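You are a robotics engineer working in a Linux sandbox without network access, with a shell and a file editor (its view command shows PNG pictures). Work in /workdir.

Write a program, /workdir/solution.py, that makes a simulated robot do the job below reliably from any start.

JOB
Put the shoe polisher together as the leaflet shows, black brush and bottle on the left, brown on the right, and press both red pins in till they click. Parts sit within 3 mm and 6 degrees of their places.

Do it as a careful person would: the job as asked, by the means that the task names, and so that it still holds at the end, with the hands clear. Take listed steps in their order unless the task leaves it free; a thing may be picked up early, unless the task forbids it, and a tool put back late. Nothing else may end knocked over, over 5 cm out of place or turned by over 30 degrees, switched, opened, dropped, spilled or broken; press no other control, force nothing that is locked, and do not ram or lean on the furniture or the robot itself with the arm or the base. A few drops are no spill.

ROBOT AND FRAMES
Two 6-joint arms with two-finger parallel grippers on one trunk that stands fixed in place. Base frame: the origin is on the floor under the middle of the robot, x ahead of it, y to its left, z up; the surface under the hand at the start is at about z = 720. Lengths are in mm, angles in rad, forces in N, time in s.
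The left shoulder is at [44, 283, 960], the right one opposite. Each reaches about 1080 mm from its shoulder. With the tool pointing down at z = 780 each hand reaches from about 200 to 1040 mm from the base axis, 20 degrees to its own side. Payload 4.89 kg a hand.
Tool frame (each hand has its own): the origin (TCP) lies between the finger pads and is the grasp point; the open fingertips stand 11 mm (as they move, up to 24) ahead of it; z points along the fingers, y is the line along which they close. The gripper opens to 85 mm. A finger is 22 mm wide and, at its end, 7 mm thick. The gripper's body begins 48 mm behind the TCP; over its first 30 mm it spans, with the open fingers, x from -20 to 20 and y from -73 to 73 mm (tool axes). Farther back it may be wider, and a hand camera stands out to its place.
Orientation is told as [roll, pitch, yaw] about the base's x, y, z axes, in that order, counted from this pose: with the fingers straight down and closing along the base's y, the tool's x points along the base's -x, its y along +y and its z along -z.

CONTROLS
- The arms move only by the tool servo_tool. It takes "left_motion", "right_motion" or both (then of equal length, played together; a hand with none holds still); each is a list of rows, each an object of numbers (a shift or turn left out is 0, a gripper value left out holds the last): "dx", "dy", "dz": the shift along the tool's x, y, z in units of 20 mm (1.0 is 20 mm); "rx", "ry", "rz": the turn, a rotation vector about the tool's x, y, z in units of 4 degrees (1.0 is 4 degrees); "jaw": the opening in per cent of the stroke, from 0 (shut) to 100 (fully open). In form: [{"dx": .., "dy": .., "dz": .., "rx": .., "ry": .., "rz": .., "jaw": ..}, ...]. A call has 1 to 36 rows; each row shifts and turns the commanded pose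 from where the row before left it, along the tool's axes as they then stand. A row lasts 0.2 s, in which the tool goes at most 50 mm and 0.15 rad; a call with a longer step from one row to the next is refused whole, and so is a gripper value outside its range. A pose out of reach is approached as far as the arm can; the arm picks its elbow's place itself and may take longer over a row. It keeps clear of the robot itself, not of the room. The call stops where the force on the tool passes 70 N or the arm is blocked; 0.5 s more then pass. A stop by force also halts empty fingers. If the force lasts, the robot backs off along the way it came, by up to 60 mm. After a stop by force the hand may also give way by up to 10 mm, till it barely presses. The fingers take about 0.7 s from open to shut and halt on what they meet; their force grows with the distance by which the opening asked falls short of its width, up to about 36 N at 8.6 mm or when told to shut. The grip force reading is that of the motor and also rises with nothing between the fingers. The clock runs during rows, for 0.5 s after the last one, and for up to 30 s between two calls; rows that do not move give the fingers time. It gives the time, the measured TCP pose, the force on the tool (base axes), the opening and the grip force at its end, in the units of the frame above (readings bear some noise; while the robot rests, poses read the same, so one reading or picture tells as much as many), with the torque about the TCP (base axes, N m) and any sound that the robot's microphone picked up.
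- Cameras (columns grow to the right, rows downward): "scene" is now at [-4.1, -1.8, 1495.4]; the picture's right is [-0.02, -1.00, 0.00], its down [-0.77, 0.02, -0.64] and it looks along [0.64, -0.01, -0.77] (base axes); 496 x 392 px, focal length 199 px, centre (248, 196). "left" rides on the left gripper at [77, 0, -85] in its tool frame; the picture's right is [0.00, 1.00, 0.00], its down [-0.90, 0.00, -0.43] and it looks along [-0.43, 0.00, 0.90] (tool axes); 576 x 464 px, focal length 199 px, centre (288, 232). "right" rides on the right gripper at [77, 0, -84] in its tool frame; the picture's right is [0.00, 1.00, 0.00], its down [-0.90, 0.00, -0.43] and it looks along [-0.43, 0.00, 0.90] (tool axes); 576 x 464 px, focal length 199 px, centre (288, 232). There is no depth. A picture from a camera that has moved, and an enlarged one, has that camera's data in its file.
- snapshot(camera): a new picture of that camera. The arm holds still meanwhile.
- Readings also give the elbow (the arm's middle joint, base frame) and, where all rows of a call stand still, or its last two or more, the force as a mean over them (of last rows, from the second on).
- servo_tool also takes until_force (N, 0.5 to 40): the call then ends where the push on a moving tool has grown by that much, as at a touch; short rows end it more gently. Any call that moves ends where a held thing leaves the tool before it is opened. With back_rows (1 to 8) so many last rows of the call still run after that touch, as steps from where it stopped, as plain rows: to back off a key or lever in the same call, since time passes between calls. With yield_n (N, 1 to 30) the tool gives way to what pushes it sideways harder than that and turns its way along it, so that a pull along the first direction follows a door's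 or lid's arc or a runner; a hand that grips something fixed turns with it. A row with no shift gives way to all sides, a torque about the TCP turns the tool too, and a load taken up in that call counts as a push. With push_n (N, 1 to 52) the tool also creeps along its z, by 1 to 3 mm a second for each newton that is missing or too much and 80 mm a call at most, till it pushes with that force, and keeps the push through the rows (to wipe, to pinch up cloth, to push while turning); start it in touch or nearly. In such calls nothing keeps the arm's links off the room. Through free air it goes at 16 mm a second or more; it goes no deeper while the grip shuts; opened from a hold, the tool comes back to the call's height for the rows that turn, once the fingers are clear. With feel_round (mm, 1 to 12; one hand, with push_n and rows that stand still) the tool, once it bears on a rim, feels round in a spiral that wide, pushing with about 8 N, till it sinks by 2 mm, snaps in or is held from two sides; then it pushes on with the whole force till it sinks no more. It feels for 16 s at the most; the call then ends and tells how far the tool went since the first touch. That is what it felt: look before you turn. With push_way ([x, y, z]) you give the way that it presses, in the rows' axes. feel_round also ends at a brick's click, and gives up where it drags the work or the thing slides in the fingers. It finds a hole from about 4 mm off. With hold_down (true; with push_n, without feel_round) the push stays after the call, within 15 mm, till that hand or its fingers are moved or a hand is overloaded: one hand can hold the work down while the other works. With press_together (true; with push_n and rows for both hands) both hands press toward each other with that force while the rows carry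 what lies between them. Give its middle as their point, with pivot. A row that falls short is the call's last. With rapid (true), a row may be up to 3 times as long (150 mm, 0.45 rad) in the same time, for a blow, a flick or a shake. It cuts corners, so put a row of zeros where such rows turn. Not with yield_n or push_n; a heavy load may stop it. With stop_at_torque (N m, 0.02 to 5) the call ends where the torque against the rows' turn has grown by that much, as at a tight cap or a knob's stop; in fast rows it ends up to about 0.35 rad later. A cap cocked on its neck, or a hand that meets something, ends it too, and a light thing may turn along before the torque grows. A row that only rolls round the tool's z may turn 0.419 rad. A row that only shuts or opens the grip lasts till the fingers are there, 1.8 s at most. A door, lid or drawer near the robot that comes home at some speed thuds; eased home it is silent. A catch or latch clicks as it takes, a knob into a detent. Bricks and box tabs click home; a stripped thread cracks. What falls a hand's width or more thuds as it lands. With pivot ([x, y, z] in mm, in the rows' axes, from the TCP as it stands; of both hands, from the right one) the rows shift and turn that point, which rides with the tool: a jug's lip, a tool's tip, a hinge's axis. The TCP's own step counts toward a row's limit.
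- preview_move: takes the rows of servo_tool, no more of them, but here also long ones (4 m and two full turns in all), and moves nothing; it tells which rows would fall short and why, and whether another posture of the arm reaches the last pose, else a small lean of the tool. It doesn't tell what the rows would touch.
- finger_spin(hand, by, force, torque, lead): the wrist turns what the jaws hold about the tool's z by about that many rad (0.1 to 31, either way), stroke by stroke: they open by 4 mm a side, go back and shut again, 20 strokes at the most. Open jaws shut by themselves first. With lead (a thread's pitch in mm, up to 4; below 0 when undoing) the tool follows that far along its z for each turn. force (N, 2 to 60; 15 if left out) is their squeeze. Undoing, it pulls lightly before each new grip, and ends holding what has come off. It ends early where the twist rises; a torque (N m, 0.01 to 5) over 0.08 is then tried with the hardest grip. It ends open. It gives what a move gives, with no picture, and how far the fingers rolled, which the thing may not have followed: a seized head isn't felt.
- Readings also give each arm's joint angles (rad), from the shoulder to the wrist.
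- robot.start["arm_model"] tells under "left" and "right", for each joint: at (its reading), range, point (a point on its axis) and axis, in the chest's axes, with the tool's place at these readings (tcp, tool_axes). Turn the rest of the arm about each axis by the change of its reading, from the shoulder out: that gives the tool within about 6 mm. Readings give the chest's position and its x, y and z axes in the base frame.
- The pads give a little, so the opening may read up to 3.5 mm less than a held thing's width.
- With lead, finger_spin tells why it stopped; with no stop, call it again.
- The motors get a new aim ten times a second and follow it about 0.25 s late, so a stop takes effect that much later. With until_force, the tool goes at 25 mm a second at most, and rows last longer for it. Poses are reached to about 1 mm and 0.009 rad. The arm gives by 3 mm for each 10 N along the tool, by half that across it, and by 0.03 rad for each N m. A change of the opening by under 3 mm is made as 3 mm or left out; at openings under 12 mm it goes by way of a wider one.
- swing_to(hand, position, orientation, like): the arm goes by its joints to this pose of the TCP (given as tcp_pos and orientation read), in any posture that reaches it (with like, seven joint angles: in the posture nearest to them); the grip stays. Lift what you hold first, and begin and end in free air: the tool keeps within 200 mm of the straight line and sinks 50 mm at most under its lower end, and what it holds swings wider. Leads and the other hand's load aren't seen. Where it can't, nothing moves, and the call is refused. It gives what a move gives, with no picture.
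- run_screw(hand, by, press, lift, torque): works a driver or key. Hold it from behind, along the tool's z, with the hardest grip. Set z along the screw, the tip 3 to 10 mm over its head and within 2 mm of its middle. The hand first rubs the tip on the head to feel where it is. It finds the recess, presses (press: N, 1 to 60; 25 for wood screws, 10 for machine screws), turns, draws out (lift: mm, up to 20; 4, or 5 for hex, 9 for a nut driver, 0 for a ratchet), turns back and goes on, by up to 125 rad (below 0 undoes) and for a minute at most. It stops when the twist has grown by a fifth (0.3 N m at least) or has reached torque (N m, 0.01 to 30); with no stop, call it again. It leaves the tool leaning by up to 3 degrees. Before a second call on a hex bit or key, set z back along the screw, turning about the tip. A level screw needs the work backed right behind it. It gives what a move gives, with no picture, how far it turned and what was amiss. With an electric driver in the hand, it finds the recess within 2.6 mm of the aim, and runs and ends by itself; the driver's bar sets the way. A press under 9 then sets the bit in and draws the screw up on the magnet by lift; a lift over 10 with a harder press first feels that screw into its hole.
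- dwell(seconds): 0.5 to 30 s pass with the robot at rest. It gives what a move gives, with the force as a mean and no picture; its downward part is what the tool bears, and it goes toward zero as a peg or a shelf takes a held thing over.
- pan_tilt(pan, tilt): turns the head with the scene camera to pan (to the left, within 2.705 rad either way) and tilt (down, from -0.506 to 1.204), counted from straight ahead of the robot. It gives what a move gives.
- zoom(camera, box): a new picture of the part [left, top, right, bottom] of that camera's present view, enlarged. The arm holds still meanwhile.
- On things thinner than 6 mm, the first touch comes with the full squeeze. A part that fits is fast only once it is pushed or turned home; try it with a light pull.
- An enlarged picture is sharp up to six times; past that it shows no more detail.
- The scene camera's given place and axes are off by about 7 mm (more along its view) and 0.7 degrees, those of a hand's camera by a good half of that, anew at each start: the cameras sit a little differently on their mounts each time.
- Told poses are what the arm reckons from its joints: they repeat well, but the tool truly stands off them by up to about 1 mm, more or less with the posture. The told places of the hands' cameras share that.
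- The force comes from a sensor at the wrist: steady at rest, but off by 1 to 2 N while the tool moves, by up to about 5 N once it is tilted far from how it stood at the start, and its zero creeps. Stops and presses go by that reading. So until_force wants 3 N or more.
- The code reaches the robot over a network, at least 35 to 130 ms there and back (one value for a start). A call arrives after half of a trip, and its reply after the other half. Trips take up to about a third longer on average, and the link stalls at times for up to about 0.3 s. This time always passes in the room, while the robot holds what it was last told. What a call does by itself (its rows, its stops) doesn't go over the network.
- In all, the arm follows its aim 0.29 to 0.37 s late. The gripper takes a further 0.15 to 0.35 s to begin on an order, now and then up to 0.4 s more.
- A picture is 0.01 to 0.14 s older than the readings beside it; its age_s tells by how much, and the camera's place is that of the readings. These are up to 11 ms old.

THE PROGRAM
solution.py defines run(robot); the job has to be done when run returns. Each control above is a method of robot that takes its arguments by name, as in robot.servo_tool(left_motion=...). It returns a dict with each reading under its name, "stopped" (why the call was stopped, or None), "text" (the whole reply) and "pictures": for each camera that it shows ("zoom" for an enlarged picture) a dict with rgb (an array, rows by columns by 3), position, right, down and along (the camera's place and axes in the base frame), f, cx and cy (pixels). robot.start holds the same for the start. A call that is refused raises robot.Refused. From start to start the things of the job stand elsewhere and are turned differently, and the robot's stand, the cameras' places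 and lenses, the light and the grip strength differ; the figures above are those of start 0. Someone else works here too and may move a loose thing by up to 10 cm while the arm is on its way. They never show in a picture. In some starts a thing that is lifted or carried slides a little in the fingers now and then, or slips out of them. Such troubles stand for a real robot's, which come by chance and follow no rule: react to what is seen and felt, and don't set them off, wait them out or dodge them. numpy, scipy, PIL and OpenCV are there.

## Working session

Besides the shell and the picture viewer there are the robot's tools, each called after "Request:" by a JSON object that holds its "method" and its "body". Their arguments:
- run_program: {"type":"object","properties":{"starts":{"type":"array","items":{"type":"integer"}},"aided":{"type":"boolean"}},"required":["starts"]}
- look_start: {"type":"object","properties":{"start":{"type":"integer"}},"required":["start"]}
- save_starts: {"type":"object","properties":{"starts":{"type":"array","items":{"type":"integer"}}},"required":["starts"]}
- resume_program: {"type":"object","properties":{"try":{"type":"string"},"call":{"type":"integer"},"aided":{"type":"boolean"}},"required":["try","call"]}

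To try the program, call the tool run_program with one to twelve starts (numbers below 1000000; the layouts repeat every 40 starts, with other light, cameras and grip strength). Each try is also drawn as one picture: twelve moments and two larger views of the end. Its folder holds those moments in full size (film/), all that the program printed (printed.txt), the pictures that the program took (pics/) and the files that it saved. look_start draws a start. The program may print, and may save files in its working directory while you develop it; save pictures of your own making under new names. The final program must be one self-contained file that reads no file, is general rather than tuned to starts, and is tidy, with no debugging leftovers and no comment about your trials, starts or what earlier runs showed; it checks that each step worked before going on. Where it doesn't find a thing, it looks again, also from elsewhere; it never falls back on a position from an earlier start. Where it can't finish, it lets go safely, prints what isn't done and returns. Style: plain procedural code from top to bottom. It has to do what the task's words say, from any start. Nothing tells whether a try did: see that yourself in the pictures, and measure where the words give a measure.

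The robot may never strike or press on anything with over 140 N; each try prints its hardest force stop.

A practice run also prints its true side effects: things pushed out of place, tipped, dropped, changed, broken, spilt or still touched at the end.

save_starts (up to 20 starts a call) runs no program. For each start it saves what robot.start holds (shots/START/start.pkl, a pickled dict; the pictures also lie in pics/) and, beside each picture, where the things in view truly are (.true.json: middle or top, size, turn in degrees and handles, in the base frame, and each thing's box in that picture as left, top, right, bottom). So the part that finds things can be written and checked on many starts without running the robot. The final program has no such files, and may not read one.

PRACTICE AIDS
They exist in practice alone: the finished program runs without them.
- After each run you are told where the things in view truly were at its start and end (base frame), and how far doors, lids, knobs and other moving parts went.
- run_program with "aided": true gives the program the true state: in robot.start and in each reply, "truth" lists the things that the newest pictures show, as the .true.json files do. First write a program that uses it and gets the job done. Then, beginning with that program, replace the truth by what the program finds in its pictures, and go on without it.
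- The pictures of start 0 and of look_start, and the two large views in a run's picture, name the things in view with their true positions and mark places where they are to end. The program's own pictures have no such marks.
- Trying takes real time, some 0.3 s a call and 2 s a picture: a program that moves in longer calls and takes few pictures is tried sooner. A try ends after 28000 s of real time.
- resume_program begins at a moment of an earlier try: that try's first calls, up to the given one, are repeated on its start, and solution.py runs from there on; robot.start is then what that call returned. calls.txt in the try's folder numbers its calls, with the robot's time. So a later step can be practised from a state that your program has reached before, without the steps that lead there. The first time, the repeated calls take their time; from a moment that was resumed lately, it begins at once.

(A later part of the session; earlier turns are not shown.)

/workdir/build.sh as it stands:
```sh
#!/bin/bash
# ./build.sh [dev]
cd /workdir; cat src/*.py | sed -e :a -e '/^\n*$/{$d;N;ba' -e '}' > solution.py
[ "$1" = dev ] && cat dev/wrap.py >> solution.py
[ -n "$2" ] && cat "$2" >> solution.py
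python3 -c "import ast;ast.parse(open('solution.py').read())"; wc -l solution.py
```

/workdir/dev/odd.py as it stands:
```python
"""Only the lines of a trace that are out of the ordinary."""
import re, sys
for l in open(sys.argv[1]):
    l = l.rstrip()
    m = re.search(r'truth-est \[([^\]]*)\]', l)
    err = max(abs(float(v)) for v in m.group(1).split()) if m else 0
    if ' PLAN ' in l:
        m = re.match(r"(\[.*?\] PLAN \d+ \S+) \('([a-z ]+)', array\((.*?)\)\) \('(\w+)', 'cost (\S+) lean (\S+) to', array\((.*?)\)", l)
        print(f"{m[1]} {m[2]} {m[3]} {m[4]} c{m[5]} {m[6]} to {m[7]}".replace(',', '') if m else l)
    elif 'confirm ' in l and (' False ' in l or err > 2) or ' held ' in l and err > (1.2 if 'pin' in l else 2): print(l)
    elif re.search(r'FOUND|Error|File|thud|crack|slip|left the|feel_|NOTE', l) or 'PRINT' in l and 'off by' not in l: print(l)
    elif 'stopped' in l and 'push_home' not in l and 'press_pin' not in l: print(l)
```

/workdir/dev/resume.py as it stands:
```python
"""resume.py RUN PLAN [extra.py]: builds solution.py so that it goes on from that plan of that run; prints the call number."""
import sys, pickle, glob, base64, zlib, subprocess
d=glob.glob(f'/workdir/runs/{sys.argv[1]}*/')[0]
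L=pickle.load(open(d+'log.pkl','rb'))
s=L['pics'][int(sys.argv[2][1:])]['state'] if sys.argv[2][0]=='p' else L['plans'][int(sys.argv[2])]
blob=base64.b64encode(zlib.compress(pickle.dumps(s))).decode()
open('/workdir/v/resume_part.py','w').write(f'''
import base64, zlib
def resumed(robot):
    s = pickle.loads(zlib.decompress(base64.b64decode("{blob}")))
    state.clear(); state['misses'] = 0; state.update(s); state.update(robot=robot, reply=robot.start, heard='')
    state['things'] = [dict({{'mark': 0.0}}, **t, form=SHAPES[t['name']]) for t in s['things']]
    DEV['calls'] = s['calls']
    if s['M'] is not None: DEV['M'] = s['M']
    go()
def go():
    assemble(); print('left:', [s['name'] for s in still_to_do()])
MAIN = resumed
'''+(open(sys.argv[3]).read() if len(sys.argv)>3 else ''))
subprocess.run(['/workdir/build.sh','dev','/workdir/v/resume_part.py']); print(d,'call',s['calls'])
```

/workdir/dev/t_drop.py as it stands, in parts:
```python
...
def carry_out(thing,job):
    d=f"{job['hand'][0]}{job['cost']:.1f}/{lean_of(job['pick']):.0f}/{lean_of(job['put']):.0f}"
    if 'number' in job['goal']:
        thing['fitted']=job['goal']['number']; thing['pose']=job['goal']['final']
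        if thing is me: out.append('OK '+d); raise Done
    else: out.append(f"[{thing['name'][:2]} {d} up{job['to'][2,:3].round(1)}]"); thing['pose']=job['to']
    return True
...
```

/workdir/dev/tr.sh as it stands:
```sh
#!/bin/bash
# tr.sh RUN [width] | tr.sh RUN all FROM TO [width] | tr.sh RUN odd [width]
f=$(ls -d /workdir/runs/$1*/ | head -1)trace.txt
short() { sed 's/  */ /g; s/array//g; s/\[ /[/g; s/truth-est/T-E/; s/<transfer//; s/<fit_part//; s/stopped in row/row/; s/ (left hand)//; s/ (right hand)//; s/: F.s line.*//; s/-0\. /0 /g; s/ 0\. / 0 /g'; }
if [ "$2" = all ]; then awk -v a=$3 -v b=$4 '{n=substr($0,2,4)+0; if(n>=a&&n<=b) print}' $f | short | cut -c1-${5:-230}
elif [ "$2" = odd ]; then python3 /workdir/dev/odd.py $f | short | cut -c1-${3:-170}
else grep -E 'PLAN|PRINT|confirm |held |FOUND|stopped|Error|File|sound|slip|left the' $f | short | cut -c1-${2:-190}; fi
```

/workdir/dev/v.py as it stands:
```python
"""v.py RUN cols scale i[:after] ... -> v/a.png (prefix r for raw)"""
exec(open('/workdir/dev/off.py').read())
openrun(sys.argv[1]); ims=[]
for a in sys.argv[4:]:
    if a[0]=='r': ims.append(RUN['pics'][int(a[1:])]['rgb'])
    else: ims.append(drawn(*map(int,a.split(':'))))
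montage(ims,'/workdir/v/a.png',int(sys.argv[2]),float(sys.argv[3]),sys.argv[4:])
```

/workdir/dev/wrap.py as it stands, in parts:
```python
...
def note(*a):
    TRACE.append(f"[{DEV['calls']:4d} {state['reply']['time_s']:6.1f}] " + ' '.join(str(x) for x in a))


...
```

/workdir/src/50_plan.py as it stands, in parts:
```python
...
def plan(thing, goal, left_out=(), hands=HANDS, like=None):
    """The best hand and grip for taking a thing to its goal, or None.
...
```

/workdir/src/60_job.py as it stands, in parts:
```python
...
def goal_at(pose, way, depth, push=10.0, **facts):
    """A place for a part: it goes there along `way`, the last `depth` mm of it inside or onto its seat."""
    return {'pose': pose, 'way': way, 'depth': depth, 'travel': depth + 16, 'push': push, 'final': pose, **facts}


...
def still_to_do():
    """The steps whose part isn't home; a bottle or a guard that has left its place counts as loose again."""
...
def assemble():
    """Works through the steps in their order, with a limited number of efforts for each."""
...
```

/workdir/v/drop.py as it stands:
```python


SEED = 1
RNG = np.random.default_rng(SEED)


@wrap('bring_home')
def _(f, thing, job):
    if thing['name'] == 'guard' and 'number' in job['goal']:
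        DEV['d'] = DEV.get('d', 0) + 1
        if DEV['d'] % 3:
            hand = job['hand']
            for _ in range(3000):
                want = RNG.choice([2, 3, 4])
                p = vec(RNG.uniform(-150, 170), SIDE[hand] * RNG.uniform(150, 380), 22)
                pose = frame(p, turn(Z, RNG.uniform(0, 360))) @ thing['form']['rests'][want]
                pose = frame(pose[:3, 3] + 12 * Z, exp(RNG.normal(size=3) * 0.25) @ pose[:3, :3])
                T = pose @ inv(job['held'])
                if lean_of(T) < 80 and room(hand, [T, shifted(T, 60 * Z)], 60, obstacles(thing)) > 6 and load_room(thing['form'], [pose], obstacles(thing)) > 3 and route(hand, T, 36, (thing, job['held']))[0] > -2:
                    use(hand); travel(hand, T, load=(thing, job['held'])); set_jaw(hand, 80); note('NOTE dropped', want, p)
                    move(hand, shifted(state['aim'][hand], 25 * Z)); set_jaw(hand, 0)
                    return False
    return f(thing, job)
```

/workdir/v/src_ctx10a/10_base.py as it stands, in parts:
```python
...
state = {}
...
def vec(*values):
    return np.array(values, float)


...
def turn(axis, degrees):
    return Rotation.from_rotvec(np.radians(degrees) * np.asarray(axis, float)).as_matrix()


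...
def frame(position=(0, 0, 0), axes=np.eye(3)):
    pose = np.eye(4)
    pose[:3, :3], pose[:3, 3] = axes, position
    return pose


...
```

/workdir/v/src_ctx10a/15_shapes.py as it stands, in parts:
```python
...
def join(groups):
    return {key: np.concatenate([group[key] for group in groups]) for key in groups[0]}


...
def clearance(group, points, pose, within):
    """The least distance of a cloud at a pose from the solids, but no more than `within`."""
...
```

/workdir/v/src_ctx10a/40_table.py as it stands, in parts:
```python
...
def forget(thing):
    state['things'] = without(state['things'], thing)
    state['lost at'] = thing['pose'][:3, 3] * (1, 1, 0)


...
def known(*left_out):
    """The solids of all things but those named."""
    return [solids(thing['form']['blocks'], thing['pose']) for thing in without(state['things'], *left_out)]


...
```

```bash
cd /workdir && grep -E "NOTE|PLAN|FOUND|PRINT|confirm|held " runs/044_start128/trace.txt | cut -c1-200
```

```text
[ 519 1044.8] PLAN 0 1.9s ('guard', array([ 126.8, -251.4,    2.5])) ('right', 'cost 0.7 lean 0/5 to', array([-140. , -240. ,    7.7]), 'grip', array([64.3,  0. , 22.8]), 52, 48, '')
[ 523 1053.8] confirm guard [3, 4] True mark 0.87 [ 126.7 -251.1    2.3] moved [-0.2  0.3 -0.1] axis [93. -7. 35.] (truth-est [-0.2 -0.4 -0.3] tilt 69)
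[ 538 1083.0] confirm guard [5, 6] True mark 0.90 [-139.3 -242.4    7. ] moved [-0.1 -1.6 -0.6] axis [  0. -90.  43.] (truth-est [-0.2 -0.1  0. ] tilt 65)
[ 542 1089.0] PLAN 1 0.1s ('guard', array([-139.3, -242.4,    7. ])) ('right', 'cost 1.5 lean 44/20 to', array([  38., -116.,   74.]), 'grip', array([-31.8,   0. ,  66.9]), 52, 48, '')
[ 546 1096.4] confirm guard [10, 11] True mark 0.87 [-139.  -241.6    7.3] moved [0.3 0.7 0.3] axis [ -0. -91.  42.] (truth-est [-0.5 -0.9 -0.3] tilt 65)
[ 553 1111.1] NOTE dropped 3 [ -97.6 -155.5   22. ]
[ 557 1117.2] PRINT The guard slipped out of the fingers.
[ 557 1117.2] NOTE forget None ['guard'] transfer<carry_out<assemble
[ 561 1121.1] NOTE search 0
[ 572 1143.6] FOUND 3.3s missing {}
[ 576 1154.8] confirm guard [21, 22] True mark 0.82 [ -70.8 -204.4   33.8] moved [-0.4  0.4 -0.4] axis [ 25. -87. -43.] (truth-est [-0.7 -1.1  0.2] tilt 115)
[ 580 1159.2] PLAN 3 0.0s ('guard', array([ -70.8, -204.4,   33.8])) ('right', 'cost 4.8 lean 55/60 to', array([  38., -116.,   74.]), 'grip', array([48.3,  0. , 57.1]), 52, 48, '')
[ 584 1166.5] confirm guard [26, 27] True mark 0.85 [ -70.7 -204.6   33.9] moved [ 0.2 -0.1  0.1] axis [ 25. -87. -42.] (truth-est [-0.8 -0.9  0.1] tilt 115)
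[ 591 1180.2] NOTE dropped 2 [ -63.  -282.6   22. ]
[ 595 1186.3] PRINT The guard slipped out of the fingers.
[ 595 1186.3] NOTE forget None ['guard'] transfer<carry_out<assemble
[ 616 1215.6] NOTE polisher ([0.0, 0.0, 0.0], 0.0) -> ([0.03, -0.11, 0.0], 0.07) [] assemble<go<resumed
[ 620 1220.5] NOTE search 0
[ 631 1242.7] FOUND 3.5s missing {}
[ 635 1254.5] confirm guard [49, 50] True mark 0.88 [ -60.5 -296.    32.8] moved [ 0.  -0.1  0.4] axis [ 50. -87.  -0.] (truth-est [-1.  -0.5  0.2] tilt 90)
[ 639 1259.3] PLAN 5 0.1s ('guard', array([ -60.5, -296. ,   32.8])) ('right', 'cost 2.6 lean 61/30 to', array([  38.2, -116.1,   74. ]), 'grip', array([23.4,  0. , 71.5]), 52, 48, '')
[ 643 1266.2] confirm guard [54, 55] True mark 0.85 [ -60.6 -296.    31.7] moved [-0.1  0.  -1.1] axis [ 50. -87.   1.] (truth-est [-0.9 -0.5  1.3] tilt 90)
[ 652 1280.2] PRINT The guard slipped out of the fingers.
[ 652 1280.2] NOTE forget None ['guard'] transfer<carry_out<assemble
[ 652 1280.2] NOTE second_opinion 
[ 652 1280.2] NOTE search 1
[ 678 1327.5] FOUND 3.7s missing {}
[ 682 1339.4] confirm guard [69, 70] True mark 0.87 [ -60.9 -295.1   32.6] moved [-0.1  0.1  0.7] axis [ 37. -93.  -1.] (truth-est [-0.6 -0.4 -0.6] tilt 90)
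[ 686 1344.2] PLAN 6 0.1s ('guard', array([ -60.9, -295.1,   32.6])) ('right', 'cost 2.6 lean 61/30 to', array([  38.2, -116.1,   74. ]), 'grip', array([23.4,  0. , 71.5]), 52, 48, '')
[ 690 1351.3] confirm guard [74, 75] True mark 0.84 [ -61.1 -294.8   31.9] moved [-0.2  0.3 -0.7] axis [ 38. -93.  -1.] (truth-est [-0.4 -0.7  0.1] tilt 90)
[ 698 1370.7] NOTE dropped 2 [ 110.  -375.3   22. ]
[ 702 1376.8] PRINT The guard slipped out of the fingers.
[ 702 1376.8] NOTE forget None ['guard'] transfer<carry_out<assemble
[ 706 1381.1] NOTE search 0
[ 716 1401.3] FOUND 3.4s missing {}
[ 720 1412.7] confirm guard [85, 86] True mark 0.78 [ 110.  -366.7   36.1] moved [-0.2  0.4  0.2] axis [  7. 100.  -4.] (truth-est [-0.5 -0.8 -0.1] tilt 92)
[ 724 1419.1] PLAN 8 0.1s ('guard', array([ 110. , -366.7,   36.1])) ('right', 'cost 3.9 lean 42/50 to', array([  38.2, -116.1,   74. ]), 'grip', array([40.9,  0. , 63.3]), 52, 48, '')
[ 728 1425.6] confirm guard [90, 91] True mark 0.81 [ 110.  -367.    35.6] moved [ 0.  -0.3 -0.5] axis [  7. 100.  -4.] (truth-est [-0.5 -0.5  0.4] tilt 92)
[ 736 1445.1] NOTE dropped 4 [-106.1 -277.9   22. ]
[ 740 1451.2] PRINT The guard slipped out of the fingers.
[ 740 1451.2] NOTE forget None ['guard'] transfer<carry_out<assemble
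[ 744 1456.7] NOTE search 0
[ 755 1478.8] FOUND 3.6s missing {}
[ 759 1489.6] confirm guard [101, 102] True mark 0.83 [-140.8 -295.2   26.5] moved [ 0.2 -0.2  0. ] axis [ 63. -77.  -4.] (truth-est [-0.7 -0.3  0.5] tilt 92)
[ 763 1494.1] PLAN 10 0.1s ('guard', array([-140.8, -295.2,   26.5])) ('right', 'cost 3.9 lean 42/50 to', array([  38.2, -116.1,   74. ]), 'grip', array([40.9,  0. , 63.3]), 52, 48, '')
[ 767 1500.0] confirm guard [106, 107] True mark 0.85 [-141.1 -294.8   26.1] moved [-0.3  0.3 -0.4] axis [ 63. -77.  -3.] (truth-est [-0.4 -0.7  0.9] tilt 92)
[ 769 1501.9] confirm guard [107, 108] True mark 0.89 [-141.1 -295.1   26.5] moved [ 0.  -0.2  0.4] axis [ 63. -77.  -3.] (truth-est [-0.4 -0.4  0.5] tilt 92)
[ 778 1521.9] held guard change [ 0.8 -0.9  1.4] [-0.6  0.5 -0. ] (truth-est [-0.7 -0.6 -0.3] tilt 0)
[ 784 1537.5] held guard change [0.1 0.  0.1] [-0.1  0.1 -0.1] (truth-est [-0.4 -0.3  0.3] tilt 1)
[ 791 1552.4] confirm guard [113, 114] True mark 0.86 [  35.9 -116.    73.9] moved [-2.2  0.1 -0.9] axis [ -4.  -0. 100.] (truth-est [-0.4 -0.5  0.1] tilt 3)
[ 795 1556.4] PRINT left: []
[ 795 1556.4] NOTE memory 286 MB cpu 40
```

```bash
cd /workdir && dev/tr.sh 044_start128 all 640 655 260; dev/tr.sh 044_start128 all 686 700 260;  dev/tr.sh 044_start128 all 768 790 260
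```

```text
[640 1264.5] r travel<side_view<approach 17 rows jaw52 p [65.9 -408.5 106.8] miss [-0.1 0.2 0.1] F [-1.0, -0.2, 1.0] gap 52.0 
[641 1264.5] look 54 right close_look<side_view<approach
[642 1266.2] r travel<approach 5 rows jaw52 p [-7. -405.6 74.8] miss [-0.9 -0.8 0.2] F [-0.9, -0.4, 0.9] gap 52.0 
[643 1266.2] look 55 right close_look<approach
[643 1266.2] confirm guard [54, 55] True mark 0.85 [-60.6 -296. 31.7] moved [-0.1 0 -1.1] axis [50. -87. 1.] (T-E [-0.9 -0.5 1.3] tilt 90)
[644 1267.3] r take<carry_out 1 rows jaw52 p [-14.3 -388.7 65.2] miss [-0.7 -0.2 0 ] F [-1.1, -0.5, 0.6] gap 52.0 
[645 1269.0] r take<carry_out 5 rows until=6 p [-23.5 -367.1 52.2] miss [-0.2 0.1 0.6] F [-0.8, -0.5, 1.2] gap 52.0 
[646 1270.5] r take<carry_out 4 rows until=6 p [-26.6 -360.9 47.7] miss [-0.4 0 0.1] F [-1.0, -0.9, 1.1] gap 52.0 
[647 1272.7] r set_jaw<take 5 rows jaw0 p [-26.6 -361. 47.7] miss [-0.4 -0.1 0.1] F [-1.0, -0.8, 1.2] gap 36.1 
[648 1274.5] r take<carry_out 6 rows until=20 p [-26.5 -360.9 77.6] miss [-0.3 0 0 ] F [-1.1, -0.3, 0.2] gap 36.1 
[650 1277.5] r travel<line_up<bring_home 27 rows p [-26.4 -360.7 190.7] miss [-49.1 -244.6 10.2] F [-1.4, -0.5, 0.7] gap 0.0 
[651 1278.8] r let_go<carry_out 3 rows p [-18.6 -376.9 200.8] miss [0.6 -0.5 0.1] F [-1.0, -0.3, 0.9] gap 0.0 
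[652 1280.2] r let_go<carry_out 4 rows p [-6.6 -404.2 218.1] miss [-0.1 -0.4 -0.2] F [-1.0, -0.7, 1.3] gap 0.0 
[652 1280.2] PRINT The guard slipped out of the fingers.
[652 1280.2] NOTE forget None ['guard'] transfer<carry_out<assemble
[652 1280.2] NOTE second_opinion 
[652 1280.2] NOTE search 1
[653 1283.6] r travel<park<use 14 rows p [-300.4 -477.8 370.4] miss [-0.4 0.9 -0.6] F [-0.5, 0.2, 1.1] gap 0.0 
[654 1287.7] l travel<tour<search 17 rows jaw85 p [42.4 365.7 268. ] miss [1.5 0.5 0.8] F [1.5, -0.4, -1.3] gap 84.9 
[655 1287.7] look 56 left tour<search<second_opinion
[686 1344.2] look 73 scene head_views<keep_watch<assemble
[686 1344.2] watch 6 gu81 bl79 br79 gu82
[686 1344.2] PLAN 6 0.1s ('guard', ([-60.9, -295.1, 32.6])) ('right', 'cost 2.6 lean 61/30 to', ([38.2, -116.1, 74. ]), 'grip', ([23.4, 0 , 71.5]), 52, 48, '')
[687 1349.6] r travel<side_view<approach 17 rows jaw52 p [50.1 -423.5 106.3] miss [0.4 0.2 0.4] F [-0.9, -0.8, 0.9] gap 52.0 
[688 1349.6] look 74 right close_look<side_view<approach
[689 1351.3] r travel<approach 5 rows jaw52 p [-21.3 -410.8 73.9] miss [0.1 -0.6 -0.3] F [-0.8, -0.9, 0.7] gap 52.0 
[690 1351.3] look 75 right close_look<approach
[690 1351.3] confirm guard [74, 75] True mark 0.84 [-61.1 -294.8 31.9] moved [-0.2 0.3 -0.7] axis [38. -93. -1.] (T-E [-0.4 -0.7 0.1] tilt 90)
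[691 1352.4] r take<carry_out 1 rows jaw52 p [-26.3 -392.8 64. ] miss [0.1 0.2 0 ] F [-1.3, -1.2, 0.9] gap 52.0 
[692 1354.1] r take<carry_out 5 rows until=6 p [-32.8 -370.8 50.7] miss [0.6 -0.3 -0.1] F [-0.9, -1.2, 1.2] gap 52.0 
[693 1355.6] r take<carry_out 4 rows until=6 p [-35.1 -364.4 46.5] miss [0.4 -0.5 -0.3] F [-1.1, -1.3, 0.5] gap 52.0 
[694 1357.8] r set_jaw<take 5 rows jaw0 p [-34.9 -364.4 46.7] miss [0.6 -0.5 -0.1] F [-1.1, -1.0, 1.0] gap 36.1 
[695 1359.7] r take<carry_out 6 rows until=20 p [-35.3 -363.7 76.4] miss [0.1 0.2 -0.4] F [-1.3, -0.8, -0.2] gap 36.1 
[697 1368.5] r travel<carry_out 37 rows p [108.2 -303.1 86.2] miss [0.8 0.4 -0.4] F [-0.2, 1.1, -0.4] gap 36.1 
[698 1370.7] r set_jaw<carry_out 4 rows jaw80 p [107.8 -303.1 86.4] miss [0.1 0.4 -0.2] F [-0.2, 1.0, 0.6] gap 80.5 
[698 1370.7] NOTE dropped 2 [110. -375.3 22. ]
[699 1371.5] r transfer<carry_out<assemble 1 rows p [107.5 -303.2 111.5] miss [-0.2 0.3 -0.1] F [0.2, 0.9, 0.3] gap 80.5 
[700 1374.4] r set_jaw<carry_out 6 rows jaw0 p [107.3 -302.9 111.6] miss [-0.4 0.6 0 ] F [-0.1, 0.7, 0.3] gap 0.0 
[768 1501.9] r travel<approach 5 rows jaw52 p [-63.5 -389.9 65.6] miss [0.1 -0.2 0.4] F [-0.7, -0.6, 0.7] gap 52.0 
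[769 1501.9] look 108 right close_look<approach
[769 1501.9] confirm guard [107, 108] True mark 0.89 [-141.1 -295.1 26.5] moved [0. -0.2 0.4] axis [63. -77. -3.] (T-E [-0.4 -0.4 0.5] tilt 92)
[770 1503.0] r take<carry_out 1 rows jaw52 p [-74.5 -376.6 56.1] miss [0.2 -0.3 0 ] F [-0.8, -0.8, 0.7] gap 52.0 
[771 1504.7] r take<carry_out 5 rows until=6 p [-89.9 -358.6 43.1] miss [-0.1 -0.7 -0.3] F [-0.9, -0.6, 0.7] gap 52.0 
[772 1506.2] r take<carry_out 4 rows until=6 p [-94.2 -352.4 40.3] miss [0. 0 0.7] F [-1.0, -0.6, 0.7] gap 52.0 
[773 1508.4] r set_jaw<take 5 rows jaw0 p [-94.1 -352.4 40.4] miss [0.1 0 0.7] F [-0.7, -0.8, 1.0] gap 36.1 
[774 1510.2] r take<carry_out 6 rows until=20 p [-93.8 -353.2 69.8] miss [0.4 -0.8 0 ] F [-1.0, -0.4, -0.2] gap 36.1 
[775 1516.6] r travel<line_up<bring_home 28 rows p [22.3 -115.9 180.6] miss [0. 0.2 -0.1] F [-0.7, -0.4, -0.1] gap 36.1 
[776 1521.9] l travel<go_to_see<peek 23 rows jaw85 p [45.4 90.4 235.1] miss [1.8 0.9 -0.5] F [2.4, -0.5, -1.7] gap 84.9 
[777 1521.9] look 109 left close_look<peek<measure_held
[778 1521.9] look 110 right close_look<measure_held<line_up
[778 1521.9] held guard change [0.8 -0.9 1.4] [-0.6 0.5 0 ] (T-E [-0.7 -0.6 -0.3] tilt 0)
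[779 1527.7] l travel<park<use 23 rows p [-301.6 719.5 372.7] miss [-1.2 -0.8 0.5] F [1.3, -0.7, -0.5] gap 84.9 
[780 1529.2] r line_up<bring_home 4 rows p [21. -114.6 174.2] miss [-0.7 -0.2 0 ] F [-0.7, 0.0, 0.3] gap 36.1 
[781 1532.0] r push_home<bring_home 11 rows until=10.0 p [21.1 -114.7 150. ] miss [-0.4 -0.3 3.8] F [-2.5, -0.6, 6.5] gap 36.1 
[782 1537.5] l travel<go_to_see<peek 24 rows jaw85 p [43.4 89.2 203. ] miss [0.1 0.1 -0.7] F [2.5, -0.3, -1.6] gap 84.9 
[783 1537.5] look 111 left close_look<peek<measure_held
[784 1537.5] look 112 right close_look<measure_held<bring_home
[784 1537.5] held guard change [0.1 0 0.1] [-0.1 0.1 -0.1] (T-E [-0.4 -0.3 0.3] tilt 1)
[785 1543.6] l travel<park<use 24 rows p [-301.2 720. 372.7] miss [-0.8 -0.3 0.5] F [1.4, -1.1, -0.4] gap 84.9 
[786 1545.7] r set_jaw<let_go 3 rows jaw48 p [21.1 -114.6 150. ] miss [-0.4 -0.2 3.8] F [-0.5, -0.2, 1.0] gap 48.1 
[787 1546.9] r let_go<carry_out 3 rows p [11.4 -114.4 164.1] miss [0 -0.2 -2.6] F [-0.5, 0.0, 0.3] gap 48.1 
[788 1548.4] r let_go<carry_out 4 rows p [-6.4 -114.3 193.8] miss [-0.1 -0.5 -1. ] F [-0.9, -0.3, 0.7] gap 48.1 
[789 1548.4] look 113 right close_look<seen_at_rest<secure
[790 1552.4] r travel<go_to_see<peek 16 rows jaw85 p [42.2 -202.7 192.3] miss [0. 0 -0.2] F [-0.9, 0.2, 0.7] gap 84.9 
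```

```bash
cd /workdir && sed -i 's/SEED = 1/SEED = 2/; s/RNG.choice(\[2, 3, 4\])/RNG.choice([3, 4])/; s/\* 0.25)/* 0.1)/; s/lean_of(T) < 80/lean_of(T) < 92/; s/RNG.uniform(150, 380), 22/RNG.uniform(150, 380), 4/; s/12 \* Z/8 * Z/' v/drop.py && python3 dev/resume.py 040_start128 16 v/drop.py
```

```text
2439 solution.py
/workdir/runs/040_start128/ call 515
```

Request:
{"method": "resume_program", "body": {"try": "040_start128", "call": 515, "aided": true}}

```text
start 128: the program ran to its end; ended at 1552 s after 300 calls; force stops 0; side effects: polisher guard1 on the floor; picture: runs/045_start128/film.png
truly, at the start (base frame, mm): metal flange middle [685.0, 170.0, 747.0], turned 0.0 degrees; black brush wheel middle [795.0, 215.0, 772.0], turned 0.0 degrees; yellow spacer middle [686.0, 271.0, 742.0], turned 180.0 degrees; felt buff middle [795.0, 282.0, 771.0], turned -1.0 degrees; metal flange middle [685.0, 220.0, 747.0], turned 0.0 degrees; green splash guard middle [599.0, 257.0, 736.0], turned 117.0 degrees; black cream bottle middle [520.0, 13.0, 766.0], turned 133.0 degrees; metal flange middle [685.0, -410.0, 747.0], turned 0.0 degrees; brown brush wheel middle [795.0, -455.0, 772.0], turned 0.0 degrees; yellow spacer middle [685.0, -510.0, 742.0], turned -180.0 degrees; felt buff middle [795.0, -522.0, 771.0], turned -1.0 degrees; metal flange middle [685.0, -460.0, 747.0], turned 0.0 degrees; green splash guard middle [827.0, -371.0, 731.0], turned 85.0 degrees; brown cream bottle middle [559.0, -410.0, 766.0], turned 84.0 degrees; red locking pin middle [550.0, 172.0, 736.0], turned -135.0 degrees; red locking pin middle [599.0, -556.0, 736.0], turned 98.0 degrees
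truly, at the end (base frame, mm): black brush wheel middle [700.0, -23.0, 795.0], turned 180.0 degrees; felt buff middle [700.0, 19.0, 795.0], turned 180.0 degrees; metal flange middle [700.0, 34.0, 795.0], turned -180.0 degrees; green splash guard middle [736.0, -4.0, 803.0], turned -90.0 degrees; black cream bottle middle [700.0, -91.0, 844.0], turned 137.0 degrees; metal flange middle [700.0, -198.0, 795.0], turned 180.0 degrees; brown brush wheel middle [700.0, -217.0, 795.0], turned 180.0 degrees; yellow spacer middle [700.0, -240.0, 795.0], turned 0.0 degrees; felt buff middle [700.0, -259.0, 795.0], turned 0.0 degrees; metal flange middle [700.0, -274.0, 795.0], turned 180.0 degrees; green splash guard middle [188.0, -429.0, 7.0], turned 107.0 degrees; brown cream bottle middle [701.0, -148.0, 844.0], turned 87.0 degrees; red locking pin middle [700.0, 47.0, 799.0], turned 134.0 degrees; red locking pin middle [700.0, -286.0, 799.0], turned -44.0 degrees; nailbrush middle [615.0, -700.0, 741.0], turned -84.0 degrees
The guard slipped out of the fingers.
The guard slipped out of the fingers.
left: ['guard']
```

```bash
cd /workdir && grep -E "NOTE|PLAN|FOUND|PRINT|confirm|held " runs/045_start128/trace.txt | cut -c1-200
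```

```text
[ 519 1044.8] PLAN 0 2.1s ('guard', array([ 126.8, -251.4,    2.5])) ('right', 'cost 0.7 lean 0/5 to', array([-140. , -240. ,    7.7]), 'grip', array([64.3,  0. , 22.8]), 52, 48, '')
[ 523 1054.0] confirm guard [3, 4] True mark 0.89 [ 126.8 -251.     2.4] moved [-0.1  0.4 -0.1] axis [93. -7. 35.] (truth-est [-0.3 -0.5 -0.4] tilt 69)
[ 538 1083.2] confirm guard [5, 6] True mark 0.87 [-140.4 -241.2    6.7] moved [-0.6 -1.4 -1.2] axis [  1. -90.  43.] (truth-est [-0.1 -0.3  0.3] tilt 65)
[ 542 1089.2] PLAN 1 0.1s ('guard', array([-140.4, -241.2,    6.7])) ('right', 'cost 1.5 lean 44/20 to', array([  38., -116.,   74.]), 'grip', array([-31.8,   0. ,  66.9]), 52, 48, '')
[ 546 1096.7] confirm guard [10, 11] True mark 0.86 [-140.  -241.     6.9] moved [0.4 0.2 0.2] axis [  0. -91.  42.] (truth-est [-0.5 -0.5  0.1] tilt 65)
[ 553 1112.5] NOTE dropped 3 [ -85.3 -295.1    4. ]
[ 557 1118.3] PRINT The guard slipped out of the fingers.
[ 557 1118.3] NOTE forget None ['guard'] transfer<carry_out<assemble
[ 561 1123.7] NOTE search 0
[ 572 1145.8] FOUND 3.6s missing {}
[ 576 1157.2] confirm guard [21, 22] True mark 0.87 [ -26.  -250.8   32.9] moved [ 0.   0.2 -0.3] axis [ 58. -81.  -0.] (truth-est [-0.5 -0.7  0.1] tilt 90)
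[ 580 1161.6] PLAN 3 0.1s ('guard', array([ -26. , -250.8,   32.9])) ('right', 'cost 2.6 lean 61/30 to', array([  38., -116.,   74.]), 'grip', array([23.4,  0. , 71.5]), 52, 48, '')
[ 584 1168.8] confirm guard [26, 27] True mark 0.88 [ -26.3 -250.6   32.7] moved [-0.3  0.2 -0.2] axis [ 58. -81.  -0.] (truth-est [-0.2 -0.9  0.3] tilt 90)
[ 591 1185.7] NOTE dropped 4 [-149.3 -348.3    4. ]
[ 595 1191.9] PRINT The guard slipped out of the fingers.
[ 595 1191.9] NOTE forget None ['guard'] transfer<carry_out<assemble
[ 615 1224.3] NOTE polisher ([0.0, 0.0, 0.0], 0.0) -> ([0.11, 0.06, 0.0], 0.05) [([700.0, -120.0, 777.0], -90.0)] assemble<go<resumed
[ 619 1229.1] NOTE search 0
[ 630 1252.2] FOUND 0.1s missing {'guard': 1}
[ 633 1252.2] NOTE search 1
[ 658 1296.9] FOUND 1.0s missing {'guard': 1}
[ 661 1296.9] NOTE search 2
[ 686 1342.3] FOUND 3.0s missing {'guard': 1}
[ 689 1342.3] NOTE search -1
[ 714 1389.8] FOUND 0.2s missing {'guard': 1}
[ 717 1389.8] NOTE search 0
[ 728 1413.3] FOUND 0.1s missing {'guard': 1}
[ 731 1413.3] NOTE search 1
[ 756 1458.0] FOUND 0.2s missing {'guard': 1}
[ 759 1458.0] NOTE search 2
[ 784 1502.6] FOUND 4.3s missing {'guard': 1}
[ 787 1502.6] NOTE search -1
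[ 812 1551.5] FOUND 0.2s missing {'guard': 1}
[ 815 1551.5] PRINT left: ['guard']
[ 815 1551.5] NOTE memory 341 MB cpu 34
```

```bash
cd /workdir && dev/tr.sh 045_start128 all 584 597 230; python3 dev/v.py 045_start128 3 0.8 21 22 26
```

```text
[584 1168.8] look 27 right close_look<approach
[584 1168.8] confirm guard [26, 27] True mark 0.88 [-26.3 -250.6 32.7] moved [-0.3 0.2 -0.2] axis [58. -81. -0.] (T-E [-0.2 -0.9 0.3] tilt 90)
[585 1169.9] r take<carry_out 1 rows jaw52 p [38.6 -332.1 64.4] miss [0 0 -0.3] F [-0.4, -0.2, 0.5] gap 52.4 
[586 1171.6] r take<carry_out 5 rows until=6 p [23.3 -314.2 51.6] miss [0.1 0.2 0.1] F [-0.6, -0.3, 0.8] gap 52.4 
[587 1173.0] r take<carry_out 4 rows until=6 p [18.6 -309.2 47.2] miss [0 -0.1 -0.3] F [-0.5, -0.5, 0.9] gap 52.4 
[588 1175.3] r set_jaw<take 5 rows jaw0 p [18.6 -309.2 47.3] miss [0 -0.1 -0.2] F [-0.5, -0.4, 1.1] gap 36.1 
[589 1177.1] r take<carry_out 6 rows until=20 p [18.8 -308.7 77.7] miss [0.2 0.4 0.2] F [-0.9, -0.1, 0.1] gap 36.1 
[590 1183.7] r travel<carry_out 29 rows p [-195.3 -406.4 71.7] miss [-0.9 -0.1 -0.2] F [-0.9, -1.0, 0.5] gap 36.1 
[591 1185.7] r set_jaw<carry_out 4 rows jaw80 p [-195.3 -406.2 71.6] miss [-0.6 0.1 -0.3] F [-1.3, -1.0, 1.0] gap 80.5 heard: thud
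[591 1185.7] NOTE dropped 4 [-149.3 -348.3 4. ]
[592 1186.5] r transfer<carry_out<assemble 1 rows p [-195.3 -406.3 96. ] miss [-0.6 0 -0.9] F [-1.0, -1.5, 0.6] gap 80.5 
[593 1189.4] r set_jaw<carry_out 6 rows jaw0 p [-195.2 -406.2 96.5] miss [-0.5 0.1 0 ] F [-1.0, -1.3, 1.1] gap 0.0 
[594 1190.6] r let_go<carry_out 3 rows p [-201.8 -425.2 100. ] miss [-0.6 -0.3 -0.3] F [-0.8, -1.0, 0.8] gap 0.0 
[595 1191.9] r let_go<carry_out 3 rows p [-212.5 -457.4 107. ] miss [-0.1 0 0.1] F [-1.0, -1.1, 0.8] gap 0.0 
[595 1191.9] PRINT The guard slipped out of the fingers.
[595 1191.9] NOTE forget None ['guard'] transfer<carry_out<assemble
[596 1199.3] r travel<park<use 34 rows p [-300.6 -478. 370.9] miss [-0.6 0.7 -0.1] F [-0.1, 0.2, 0.9] gap 0.0 
[597 1203.6] l travel<tour<measure_polisher 18 rows jaw85 p [47.5 299.3 264.6] miss [0.8 -0.8 0.1] F [0.5, 0.1, -0.7] gap 84.9 
```

View /workdir/v/a.png

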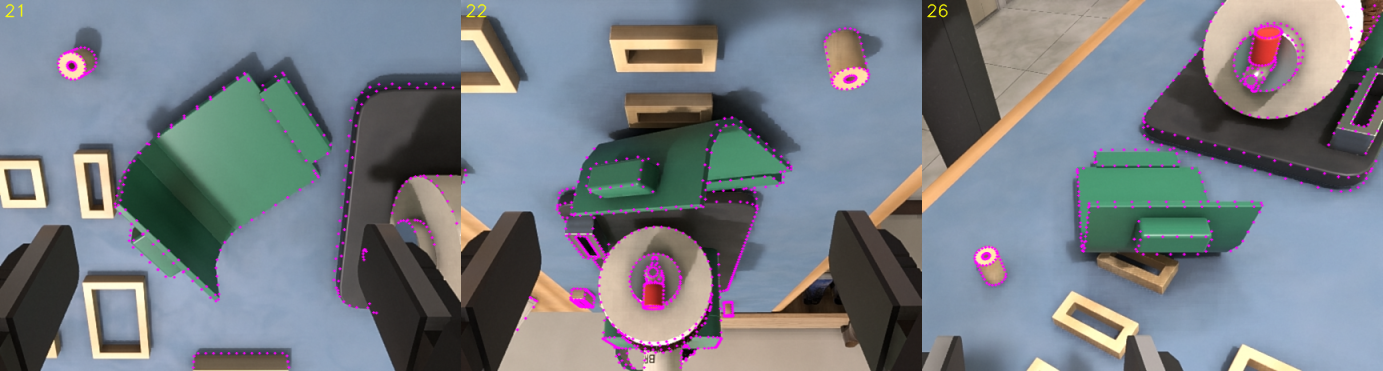

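```bash
cd /workdir && sed -i 's/SEED = 2/SEED = 3/; s/RNG.uniform(-150, 170)/RNG.uniform(-110, 170)/; s/set_jaw(hand, 80)/set_jaw(hand, 60)/; s/move(hand, shifted(state\[.aim.\]\[hand\], 25 \* Z))/move(hand, backed(state["aim"][hand], 35))/; s/8 \* Z/2 * Z/; s/\* 0.1)/* 0.03)/' v/drop.py && python3 dev/resume.py 040_start128 16 v/drop.py
```

```text
2439 solution.py
/workdir/runs/040_start128/ call 515
```

Request:
{"method": "resume_program", "body": {"try": "040_start128", "call": 515, "aided": true}}

```text
start 128: the program ran to its end; ended at 1156 s after 59 calls; force stops 0; side effects: none; picture: runs/046_start128/film.png
truly, at the start (base frame, mm): metal flange middle [685.0, 170.0, 747.0], turned 0.0 degrees; black brush wheel middle [795.0, 215.0, 772.0], turned 0.0 degrees; yellow spacer middle [686.0, 271.0, 742.0], turned 180.0 degrees; felt buff middle [795.0, 282.0, 771.0], turned -1.0 degrees; metal flange middle [685.0, 220.0, 747.0], turned 0.0 degrees; green splash guard middle [599.0, 257.0, 736.0], turned 117.0 degrees; black cream bottle middle [520.0, 13.0, 766.0], turned 133.0 degrees; metal flange middle [685.0, -410.0, 747.0], turned 0.0 degrees; brown brush wheel middle [795.0, -455.0, 772.0], turned 0.0 degrees; yellow spacer middle [685.0, -510.0, 742.0], turned -180.0 degrees; felt buff middle [795.0, -522.0, 771.0], turned -1.0 degrees; metal flange middle [685.0, -460.0, 747.0], turned 0.0 degrees; green splash guard middle [827.0, -371.0, 731.0], turned 85.0 degrees; brown cream bottle middle [559.0, -410.0, 766.0], turned 84.0 degrees; red locking pin middle [550.0, 172.0, 736.0], turned -135.0 degrees; red locking pin middle [599.0, -556.0, 736.0], turned 98.0 degrees
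truly, at the end (base frame, mm): black brush wheel middle [700.0, -23.0, 795.0], turned 180.0 degrees; felt buff middle [700.0, 19.0, 795.0], turned 180.0 degrees; metal flange middle [700.0, 34.0, 795.0], turned -180.0 degrees; green splash guard middle [736.0, -4.0, 803.0], turned -90.0 degrees; black cream bottle middle [700.0, -91.0, 844.0], turned 137.0 degrees; metal flange middle [700.0, -198.0, 795.0], turned 180.0 degrees; brown brush wheel middle [700.0, -217.0, 795.0], turned 180.0 degrees; yellow spacer middle [700.0, -240.0, 795.0], turned 0.0 degrees; felt buff middle [700.0, -259.0, 795.0], turned 0.0 degrees; metal flange middle [700.0, -274.0, 795.0], turned 180.0 degrees; green splash guard middle [736.0, -236.0, 803.0], turned -90.0 degrees; brown cream bottle middle [701.0, -148.0, 844.0], turned 87.0 degrees; red locking pin middle [700.0, 47.0, 799.0], turned 134.0 degrees; red locking pin middle [700.0, -287.0, 799.0], turned -44.0 degrees; nailbrush middle [615.0, -700.0, 741.0], turned -84.0 degrees
left: []
```

```bash
cd /workdir && grep -E "NOTE|PLAN|FOUND|PRINT|confirm|held |thud" runs/046_start128/trace.txt | cut -c1-200
```

```text
[ 519 1044.8] PLAN 0 2.0s ('guard', array([ 126.8, -251.4,    2.5])) ('right', 'cost 0.7 lean 0/5 to', array([-140. , -240. ,    7.7]), 'grip', array([64.3,  0. , 22.8]), 52, 48, '')
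[ 523 1053.9] confirm guard [3, 4] True mark 0.88 [ 126.8 -250.9    2.5] moved [-0.1  0.5  0. ] axis [93. -8. 35.] (truth-est [-0.3 -0.6 -0.5] tilt 69)
[ 538 1083.3] confirm guard [5, 6] True mark 0.89 [-139.6 -241.2    7. ] moved [-0.4 -1.1 -0.4] axis [  1. -90.  43.] (truth-est [ 0.1 -0.3 -0. ] tilt 65)
[ 542 1089.3] PLAN 1 0.1s ('guard', array([-139.6, -241.2,    7. ])) ('right', 'cost 1.5 lean 44/20 to', array([  38., -116.,   74.]), 'grip', array([-31.8,   0. ,  66.9]), 52, 48, '')
[ 546 1097.0] confirm guard [10, 11] True mark 0.85 [-139.6 -241.7    6.9] moved [ 0.  -0.5 -0.1] axis [  1. -90.  43.] (truth-est [0.1 0.2 0.1] tilt 65)
[ 556 1120.1] held guard change [-1.5 -1.   1.4] [ 0.4 -0.2 -1.2] (truth-est [-0.  -1.4 -0.1] tilt 0)
[ 563 1137.2] held guard change [-0.1 -0.   0.6] [-0.7  0.4 -0.1] (truth-est [-0.5 -1.1  0.7] tilt 0)
[ 570 1151.6] confirm guard [16, 17] True mark 0.87 [  35.7 -116.2   74.1] moved [-2.3 -0.8 -0.3] axis [ -4.   0. 100.] (truth-est [-0.2 -0.3 -0.1] tilt 3)
[ 574 1155.6] PRINT left: []
[ 574 1155.6] NOTE memory 173 MB cpu 9
```

```bash
cd /workdir && cat > v/drop2.py <<'EOF'


RNG = np.random.default_rng(5)


def topple(thing, side, xs):
    for _ in range(300):
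        p = vec(RNG.uniform(*xs), side * RNG.uniform(20, 400), 0)
        pose = frame(p, turn(Z, RNG.uniform(0, 360))) @ thing['form']['rests'][RNG.choice([3, 4])]
        if clearance(join(known(thing) + state['cradles']), thing['form']['cloud'], pose, 10) > 5:
            job = plan(thing, goal_at(pose, -Z, 0, 5))
            if job and job['cost'] < 7:
                thing['fitted'] = 0
                carry_out(thing, job); note('NOTE toppled', p); forget(thing)
                return


def go():
    assemble()
    for xs in ((-110, -100), (110, 135), (-110, 130)):
        for thing in [t for t in state['things'] if t['name'] == 'guard']:
            topple(thing, np.sign(thing['pose'][1, 3]), xs)
            assemble(); note('NOTE left:', [s['name'] for s in still_to_do()])
EOF
python3 dev/resume.py 040_start128 16 v/drop2.py
```

```text
2439 solution.py
/workdir/runs/040_start128/ call 515
```

Request:
{"method": "resume_program", "body": {"try": "040_start128", "call": 515, "aided": true}}

```text
start 128: the program ran to its end; ended at 2044 s after 505 calls; force stops 0; side effects: none; picture: runs/047_start128/film.png
truly, at the start (base frame, mm): metal flange middle [685.0, 170.0, 747.0], turned 0.0 degrees; black brush wheel middle [795.0, 215.0, 772.0], turned 0.0 degrees; yellow spacer middle [686.0, 271.0, 742.0], turned 180.0 degrees; felt buff middle [795.0, 282.0, 771.0], turned -1.0 degrees; metal flange middle [685.0, 220.0, 747.0], turned 0.0 degrees; green splash guard middle [599.0, 257.0, 736.0], turned 117.0 degrees; black cream bottle middle [520.0, 13.0, 766.0], turned 133.0 degrees; metal flange middle [685.0, -410.0, 747.0], turned 0.0 degrees; brown brush wheel middle [795.0, -455.0, 772.0], turned 0.0 degrees;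 yellow spacer middle [685.0, -510.0, 742.0], turned -180.0 degrees; felt buff middle [795.0, -522.0, 771.0], turned -1.0 degrees; metal flange middle [685.0, -460.0, 747.0], turned 0.0 degrees; green splash guard middle [827.0, -371.0, 731.0], turned 85.0 degrees; brown cream bottle middle [559.0, -410.0, 766.0], turned 84.0 degrees; red locking pin middle [550.0, 172.0, 736.0], turned -135.0 degrees; red locking pin middle [599.0, -556.0, 736.0], turned 98.0 degrees
truly, at the end (base frame, mm): black brush wheel middle [700.0, -23.0, 795.0], turned 180.0 degrees; felt buff middle [700.0, 19.0, 795.0], turned 180.0 degrees; metal flange middle [700.0, 34.0, 795.0], turned 180.0 degrees; green splash guard middle [736.0, -4.0, 803.0], turned -90.0 degrees; black cream bottle middle [700.0, -91.0, 844.0], turned 137.0 degrees; metal flange middle [700.0, -198.0, 795.0], turned 180.0 degrees; brown brush wheel middle [700.0, -217.0, 795.0], turned 180.0 degrees; yellow spacer middle [700.0, -240.0, 795.0], turned 0.0 degrees; felt buff middle [700.0, -259.0, 795.0], turned 0.0 degrees; metal flange middle [700.0, -274.0, 795.0], turned 180.0 degrees; green splash guard middle [736.0, -236.0, 803.0], turned -90.0 degrees; brown cream bottle middle [701.0, -148.0, 844.0], turned 87.0 degrees; red locking pin middle [700.0, 46.0, 799.0], turned 134.0 degrees; red locking pin middle [700.0, -287.0, 799.0], turned -44.0 degrees; nailbrush middle [615.0, -700.0, 741.0], turned -84.0 degrees
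```

```bash
cd /workdir && grep -E "NOTE|PLAN|FOUND|PRINT|held |thud" runs/047_start128/trace.txt | grep -v -e forget -e 'search 0' | cut -c1-190
```

```text
[ 519 1044.8] PLAN 0 2.0s ('guard', array([ 126.8, -251.4,    2.5])) ('right', 'cost 0.7 lean 0/5 to', array([-140. , -240. ,    7.7]), 'grip', array([64.3,  0. , 22.8]), 52, 48, '')
[ 541 1084.8] PLAN 1 0.1s ('guard', array([-140. , -241.7,    6.5])) ('right', 'cost 1.5 lean 45/20 to', array([  38., -116.,   74.]), 'grip', array([-31.8,   0. ,  66.9]), 52, 48, '')
[ 555 1113.1] held guard change [ 1.3 -1.   2.5] [-0.3  2.4 -0.7] (truth-est [-1.2 -1.1 -0.2] tilt 4)
[ 566 1149.6] held guard change [-0.9 -3.  -0.7] [ 3.3 -0.1  0.9] (truth-est [-0.6 -1.2  0.7] tilt 4)
[ 574 1167.4] held guard change [ 0.2 -0.9 -0.4] [ 0.1  0.  -0.2] (truth-est [-0.7 -0.6  0.7] tilt 0)
[ 586 1187.4] PLAN 2 0.2s ('guard', array([ 36.4, 116. ,  73.4])) ('right', 'cost 5.5 lean 45/45 to', array([-101.9,  327. ,   43.8]), 'grip', array([-37.8,  14.3,  66.8]), 30, 26, '')
[ 604 1221.2] NOTE toppled [-101.9  327.     0. ]
[ 619 1249.8] FOUND 3.7s missing {}
[ 627 1266.5] PLAN 4 0.1s ('guard', array([-101.5,  325.6,   44.7])) ('right', 'cost 5.5 lean 45/45 to', array([ 38., 116.,  74.]), 'grip', array([-37.8,  14.3,  66.8]), 30, 26, '')
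[ 641 1295.6] held guard change [-1.4  0.2 -1.3] [ 0.2 -0.2 -0.2] (truth-est [-0.3 -0.2 -0.2] tilt 0)
[ 648 1311.5] held guard change [-0.2 -0.4  0.4] [ 0.6 -0.1  0.4] (truth-est [-0.4 -0.7 -0. ] tilt 0)
[ 660 1336.0] NOTE left: []
[ 660 1336.0] PLAN 5 0.1s ('guard', array([  36.4, -116. ,   73.4])) ('right', 'cost 4.0 lean 45/45 to', array([-101. , -340.8,   43.8]), 'grip', array([-37.8,  14.3,  66.8]), 30, 26, '')
[ 678 1367.9] NOTE toppled [-101.  -340.8    0. ]
[ 693 1395.9] FOUND 3.7s missing {}
[ 701 1412.9] PLAN 7 0.1s ('guard', array([ -95. , -336.5,   44.5])) ('right', 'cost 4.0 lean 45/45 to', array([  38., -116.,   74.]), 'grip', array([-37.8,  14.3,  66.8]), 30, 26, '')
[ 715 1440.4] held guard change [-1.8  1.  -0.7] [-0.8  0.3 -0.8] (truth-est [-1.2 -0.5 -0.2] tilt 1)
[ 722 1458.9] held guard change [ 0.3 -0.6  0.6] [0.4 0.6 0.5] (truth-est [ 0.1 -0.6 -0.2] tilt 0)
[ 734 1478.7] NOTE left: []
[ 734 1478.7] PLAN 8 0.1s ('guard', array([ 36.4, 116. ,  73.4])) ('left', 'cost 4.1 lean 45/45 to', array([126.9,  43.1,  43.8]), 'grip', array([-37.8, -14.3,  66.8]), 30, 26, '')
[ 752 1513.5] NOTE toppled [126.9  43.1   0. ]
[ 767 1543.1] FOUND 3.7s missing {}
[ 775 1562.3] PLAN 10 0.1s ('guard', array([128.3,  43.1,  43.8])) ('left', 'cost 4.1 lean 45/45 to', array([ 38., 116.,  74.]), 'grip', array([-37.8, -14.3,  66.8]), 30, 26, '')
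[ 788 1589.9] held guard change [ 0.9  0.5 -0.5] [-0.6 -0.3  0.1] (truth-est [-0.6 -0.7 -0.1] tilt 1)
[ 794 1604.8] held guard change [-0.2  0.6  0.8] [-0.3  0.2 -0.3] (truth-est [-0.1  0.   0.6] tilt 0)
[ 805 1627.6] NOTE left: []
[ 805 1627.6] PLAN 11 0.3s ('guard', array([  36.4, -116. ,   73.4])) ('right', 'cost 4.1 lean 45/45 to', array([ 113.5, -220.3,   43.8]), 'grip', array([-37.8,  14.3,  66.8]), 30, 26, '')
[ 823 1658.5] NOTE toppled [ 113.5 -220.3    0. ]
[ 837 1683.6] FOUND 3.6s missing {}
[ 845 1701.2] PLAN 13 0.1s ('guard', array([ 113.1, -221.9,   44.6])) ('right', 'cost 4.1 lean 45/45 to', array([  38., -116.,   74.]), 'grip', array([-37.8,  14.3,  66.8]), 30, 26, '')
[ 858 1728.0] held guard change [-0.4  0.9 -1.3] [-0.6  0.2 -0.5] (truth-est [-1.3 -0.4 -0.9] tilt 1)
[ 864 1745.2] held guard change [-0.2 -0.5  0.3] [ 0.6 -0.1  0.5] (truth-est [-0.5 -0.1 -0.3] tilt 0)
[ 875 1764.2] NOTE left: []
[ 875 1764.2] PLAN 14 0.1s ('guard', array([ 36.4, 116. ,  73.4])) ('right', 'cost 5.3 lean 55/35 to', array([  8. , 230.2,  43.8]), 'grip', array([-45.2,  14.3,  60.8]), 30, 26, '')
[ 893 1796.6] NOTE toppled [  8.  230.2   0. ]
[ 907 1821.4] FOUND 3.6s missing {}
[ 915 1838.6] PLAN 16 0.1s ('guard', array([  8.3, 228.9,  44.7])) ('right', 'cost 5.3 lean 35/55 to', array([ 38., 116.,  74.]), 'grip', array([-45.2,  14.3,  60.8]), 30, 26, '')
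[ 928 1865.8] held guard change [ 0.9  0.8 -1.8] [-0.3 -0.2 -0.9] (truth-est [-1.  -1.   0.2] tilt 1)
[ 934 1880.7] held guard change [-0.7 -0.5 -0.6] [ 0.6 -0.   0.9] (truth-est [-0.4 -1.  -0.1] tilt 0)
[ 945 1899.0] NOTE left: []
[ 945 1899.0] PLAN 17 0.1s ('guard', array([  36.4, -116. ,   73.4])) ('right', 'cost 4.1 lean 45/45 to', array([ 103.5, -202.6,   43.8]), 'grip', array([-37.8,  14.3,  66.8]), 30, 26, '')
[ 963 1931.2] NOTE toppled [ 103.5 -202.6    0. ]
[ 978 1959.6] FOUND 3.6s missing {}
[ 986 1975.6] PLAN 19 0.1s ('guard', array([ 103. , -204.7,   43.9])) ('right', 'cost 4.1 lean 45/45 to', array([  38., -116.,   74.]), 'grip', array([-37.8,  14.3,  66.8]), 30, 26, '')
[1000 2003.6] held guard change [-1.6  1.5 -0.5] [-0.7  0.4 -0.8] (truth-est [-0.7 -0.5  0.1] tilt 1)
[1008 2023.1] held guard change [-0.  -0.9  0. ] [ 0.5 -0.   1. ] (truth-est [-0.4 -0.4  0. ] tilt 0)
[1020 2043.4] NOTE left: []
[1020 2043.4] NOTE memory 239 MB cpu 67
```

```bash
cd /workdir && cp -r src v/src_ctx11a && grep PLAN runs/040_start128/trace.txt | cut -c1-70 | awk '{print $4,$6,$7}' | tr '\n' ';'; ./build.sh dev
```

```text
PLAN 1.6s ('flange',;PLAN 0.7s ('flange',;PLAN 0.2s ('black;PLAN 0.1s ('brown;PLAN 4.8s ('spacer',;PLAN 11.7s ('guard',;PLAN 3.9s ('spacer',;PLAN 0.2s ('buff',;PLAN 0.0s ('buff',;PLAN 3.8s ('flange',;PLAN 3.9s ('flange',;PLAN 0.9s ('pin',;PLAN 1.7s ('pin',;PLAN 0.1s ('black;PLAN 0.0s ('brown;PLAN 0.2s ('guard',;PLAN 1.5s ('guard',;PLAN 0.1s ('guard',;2404 solution.py
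```

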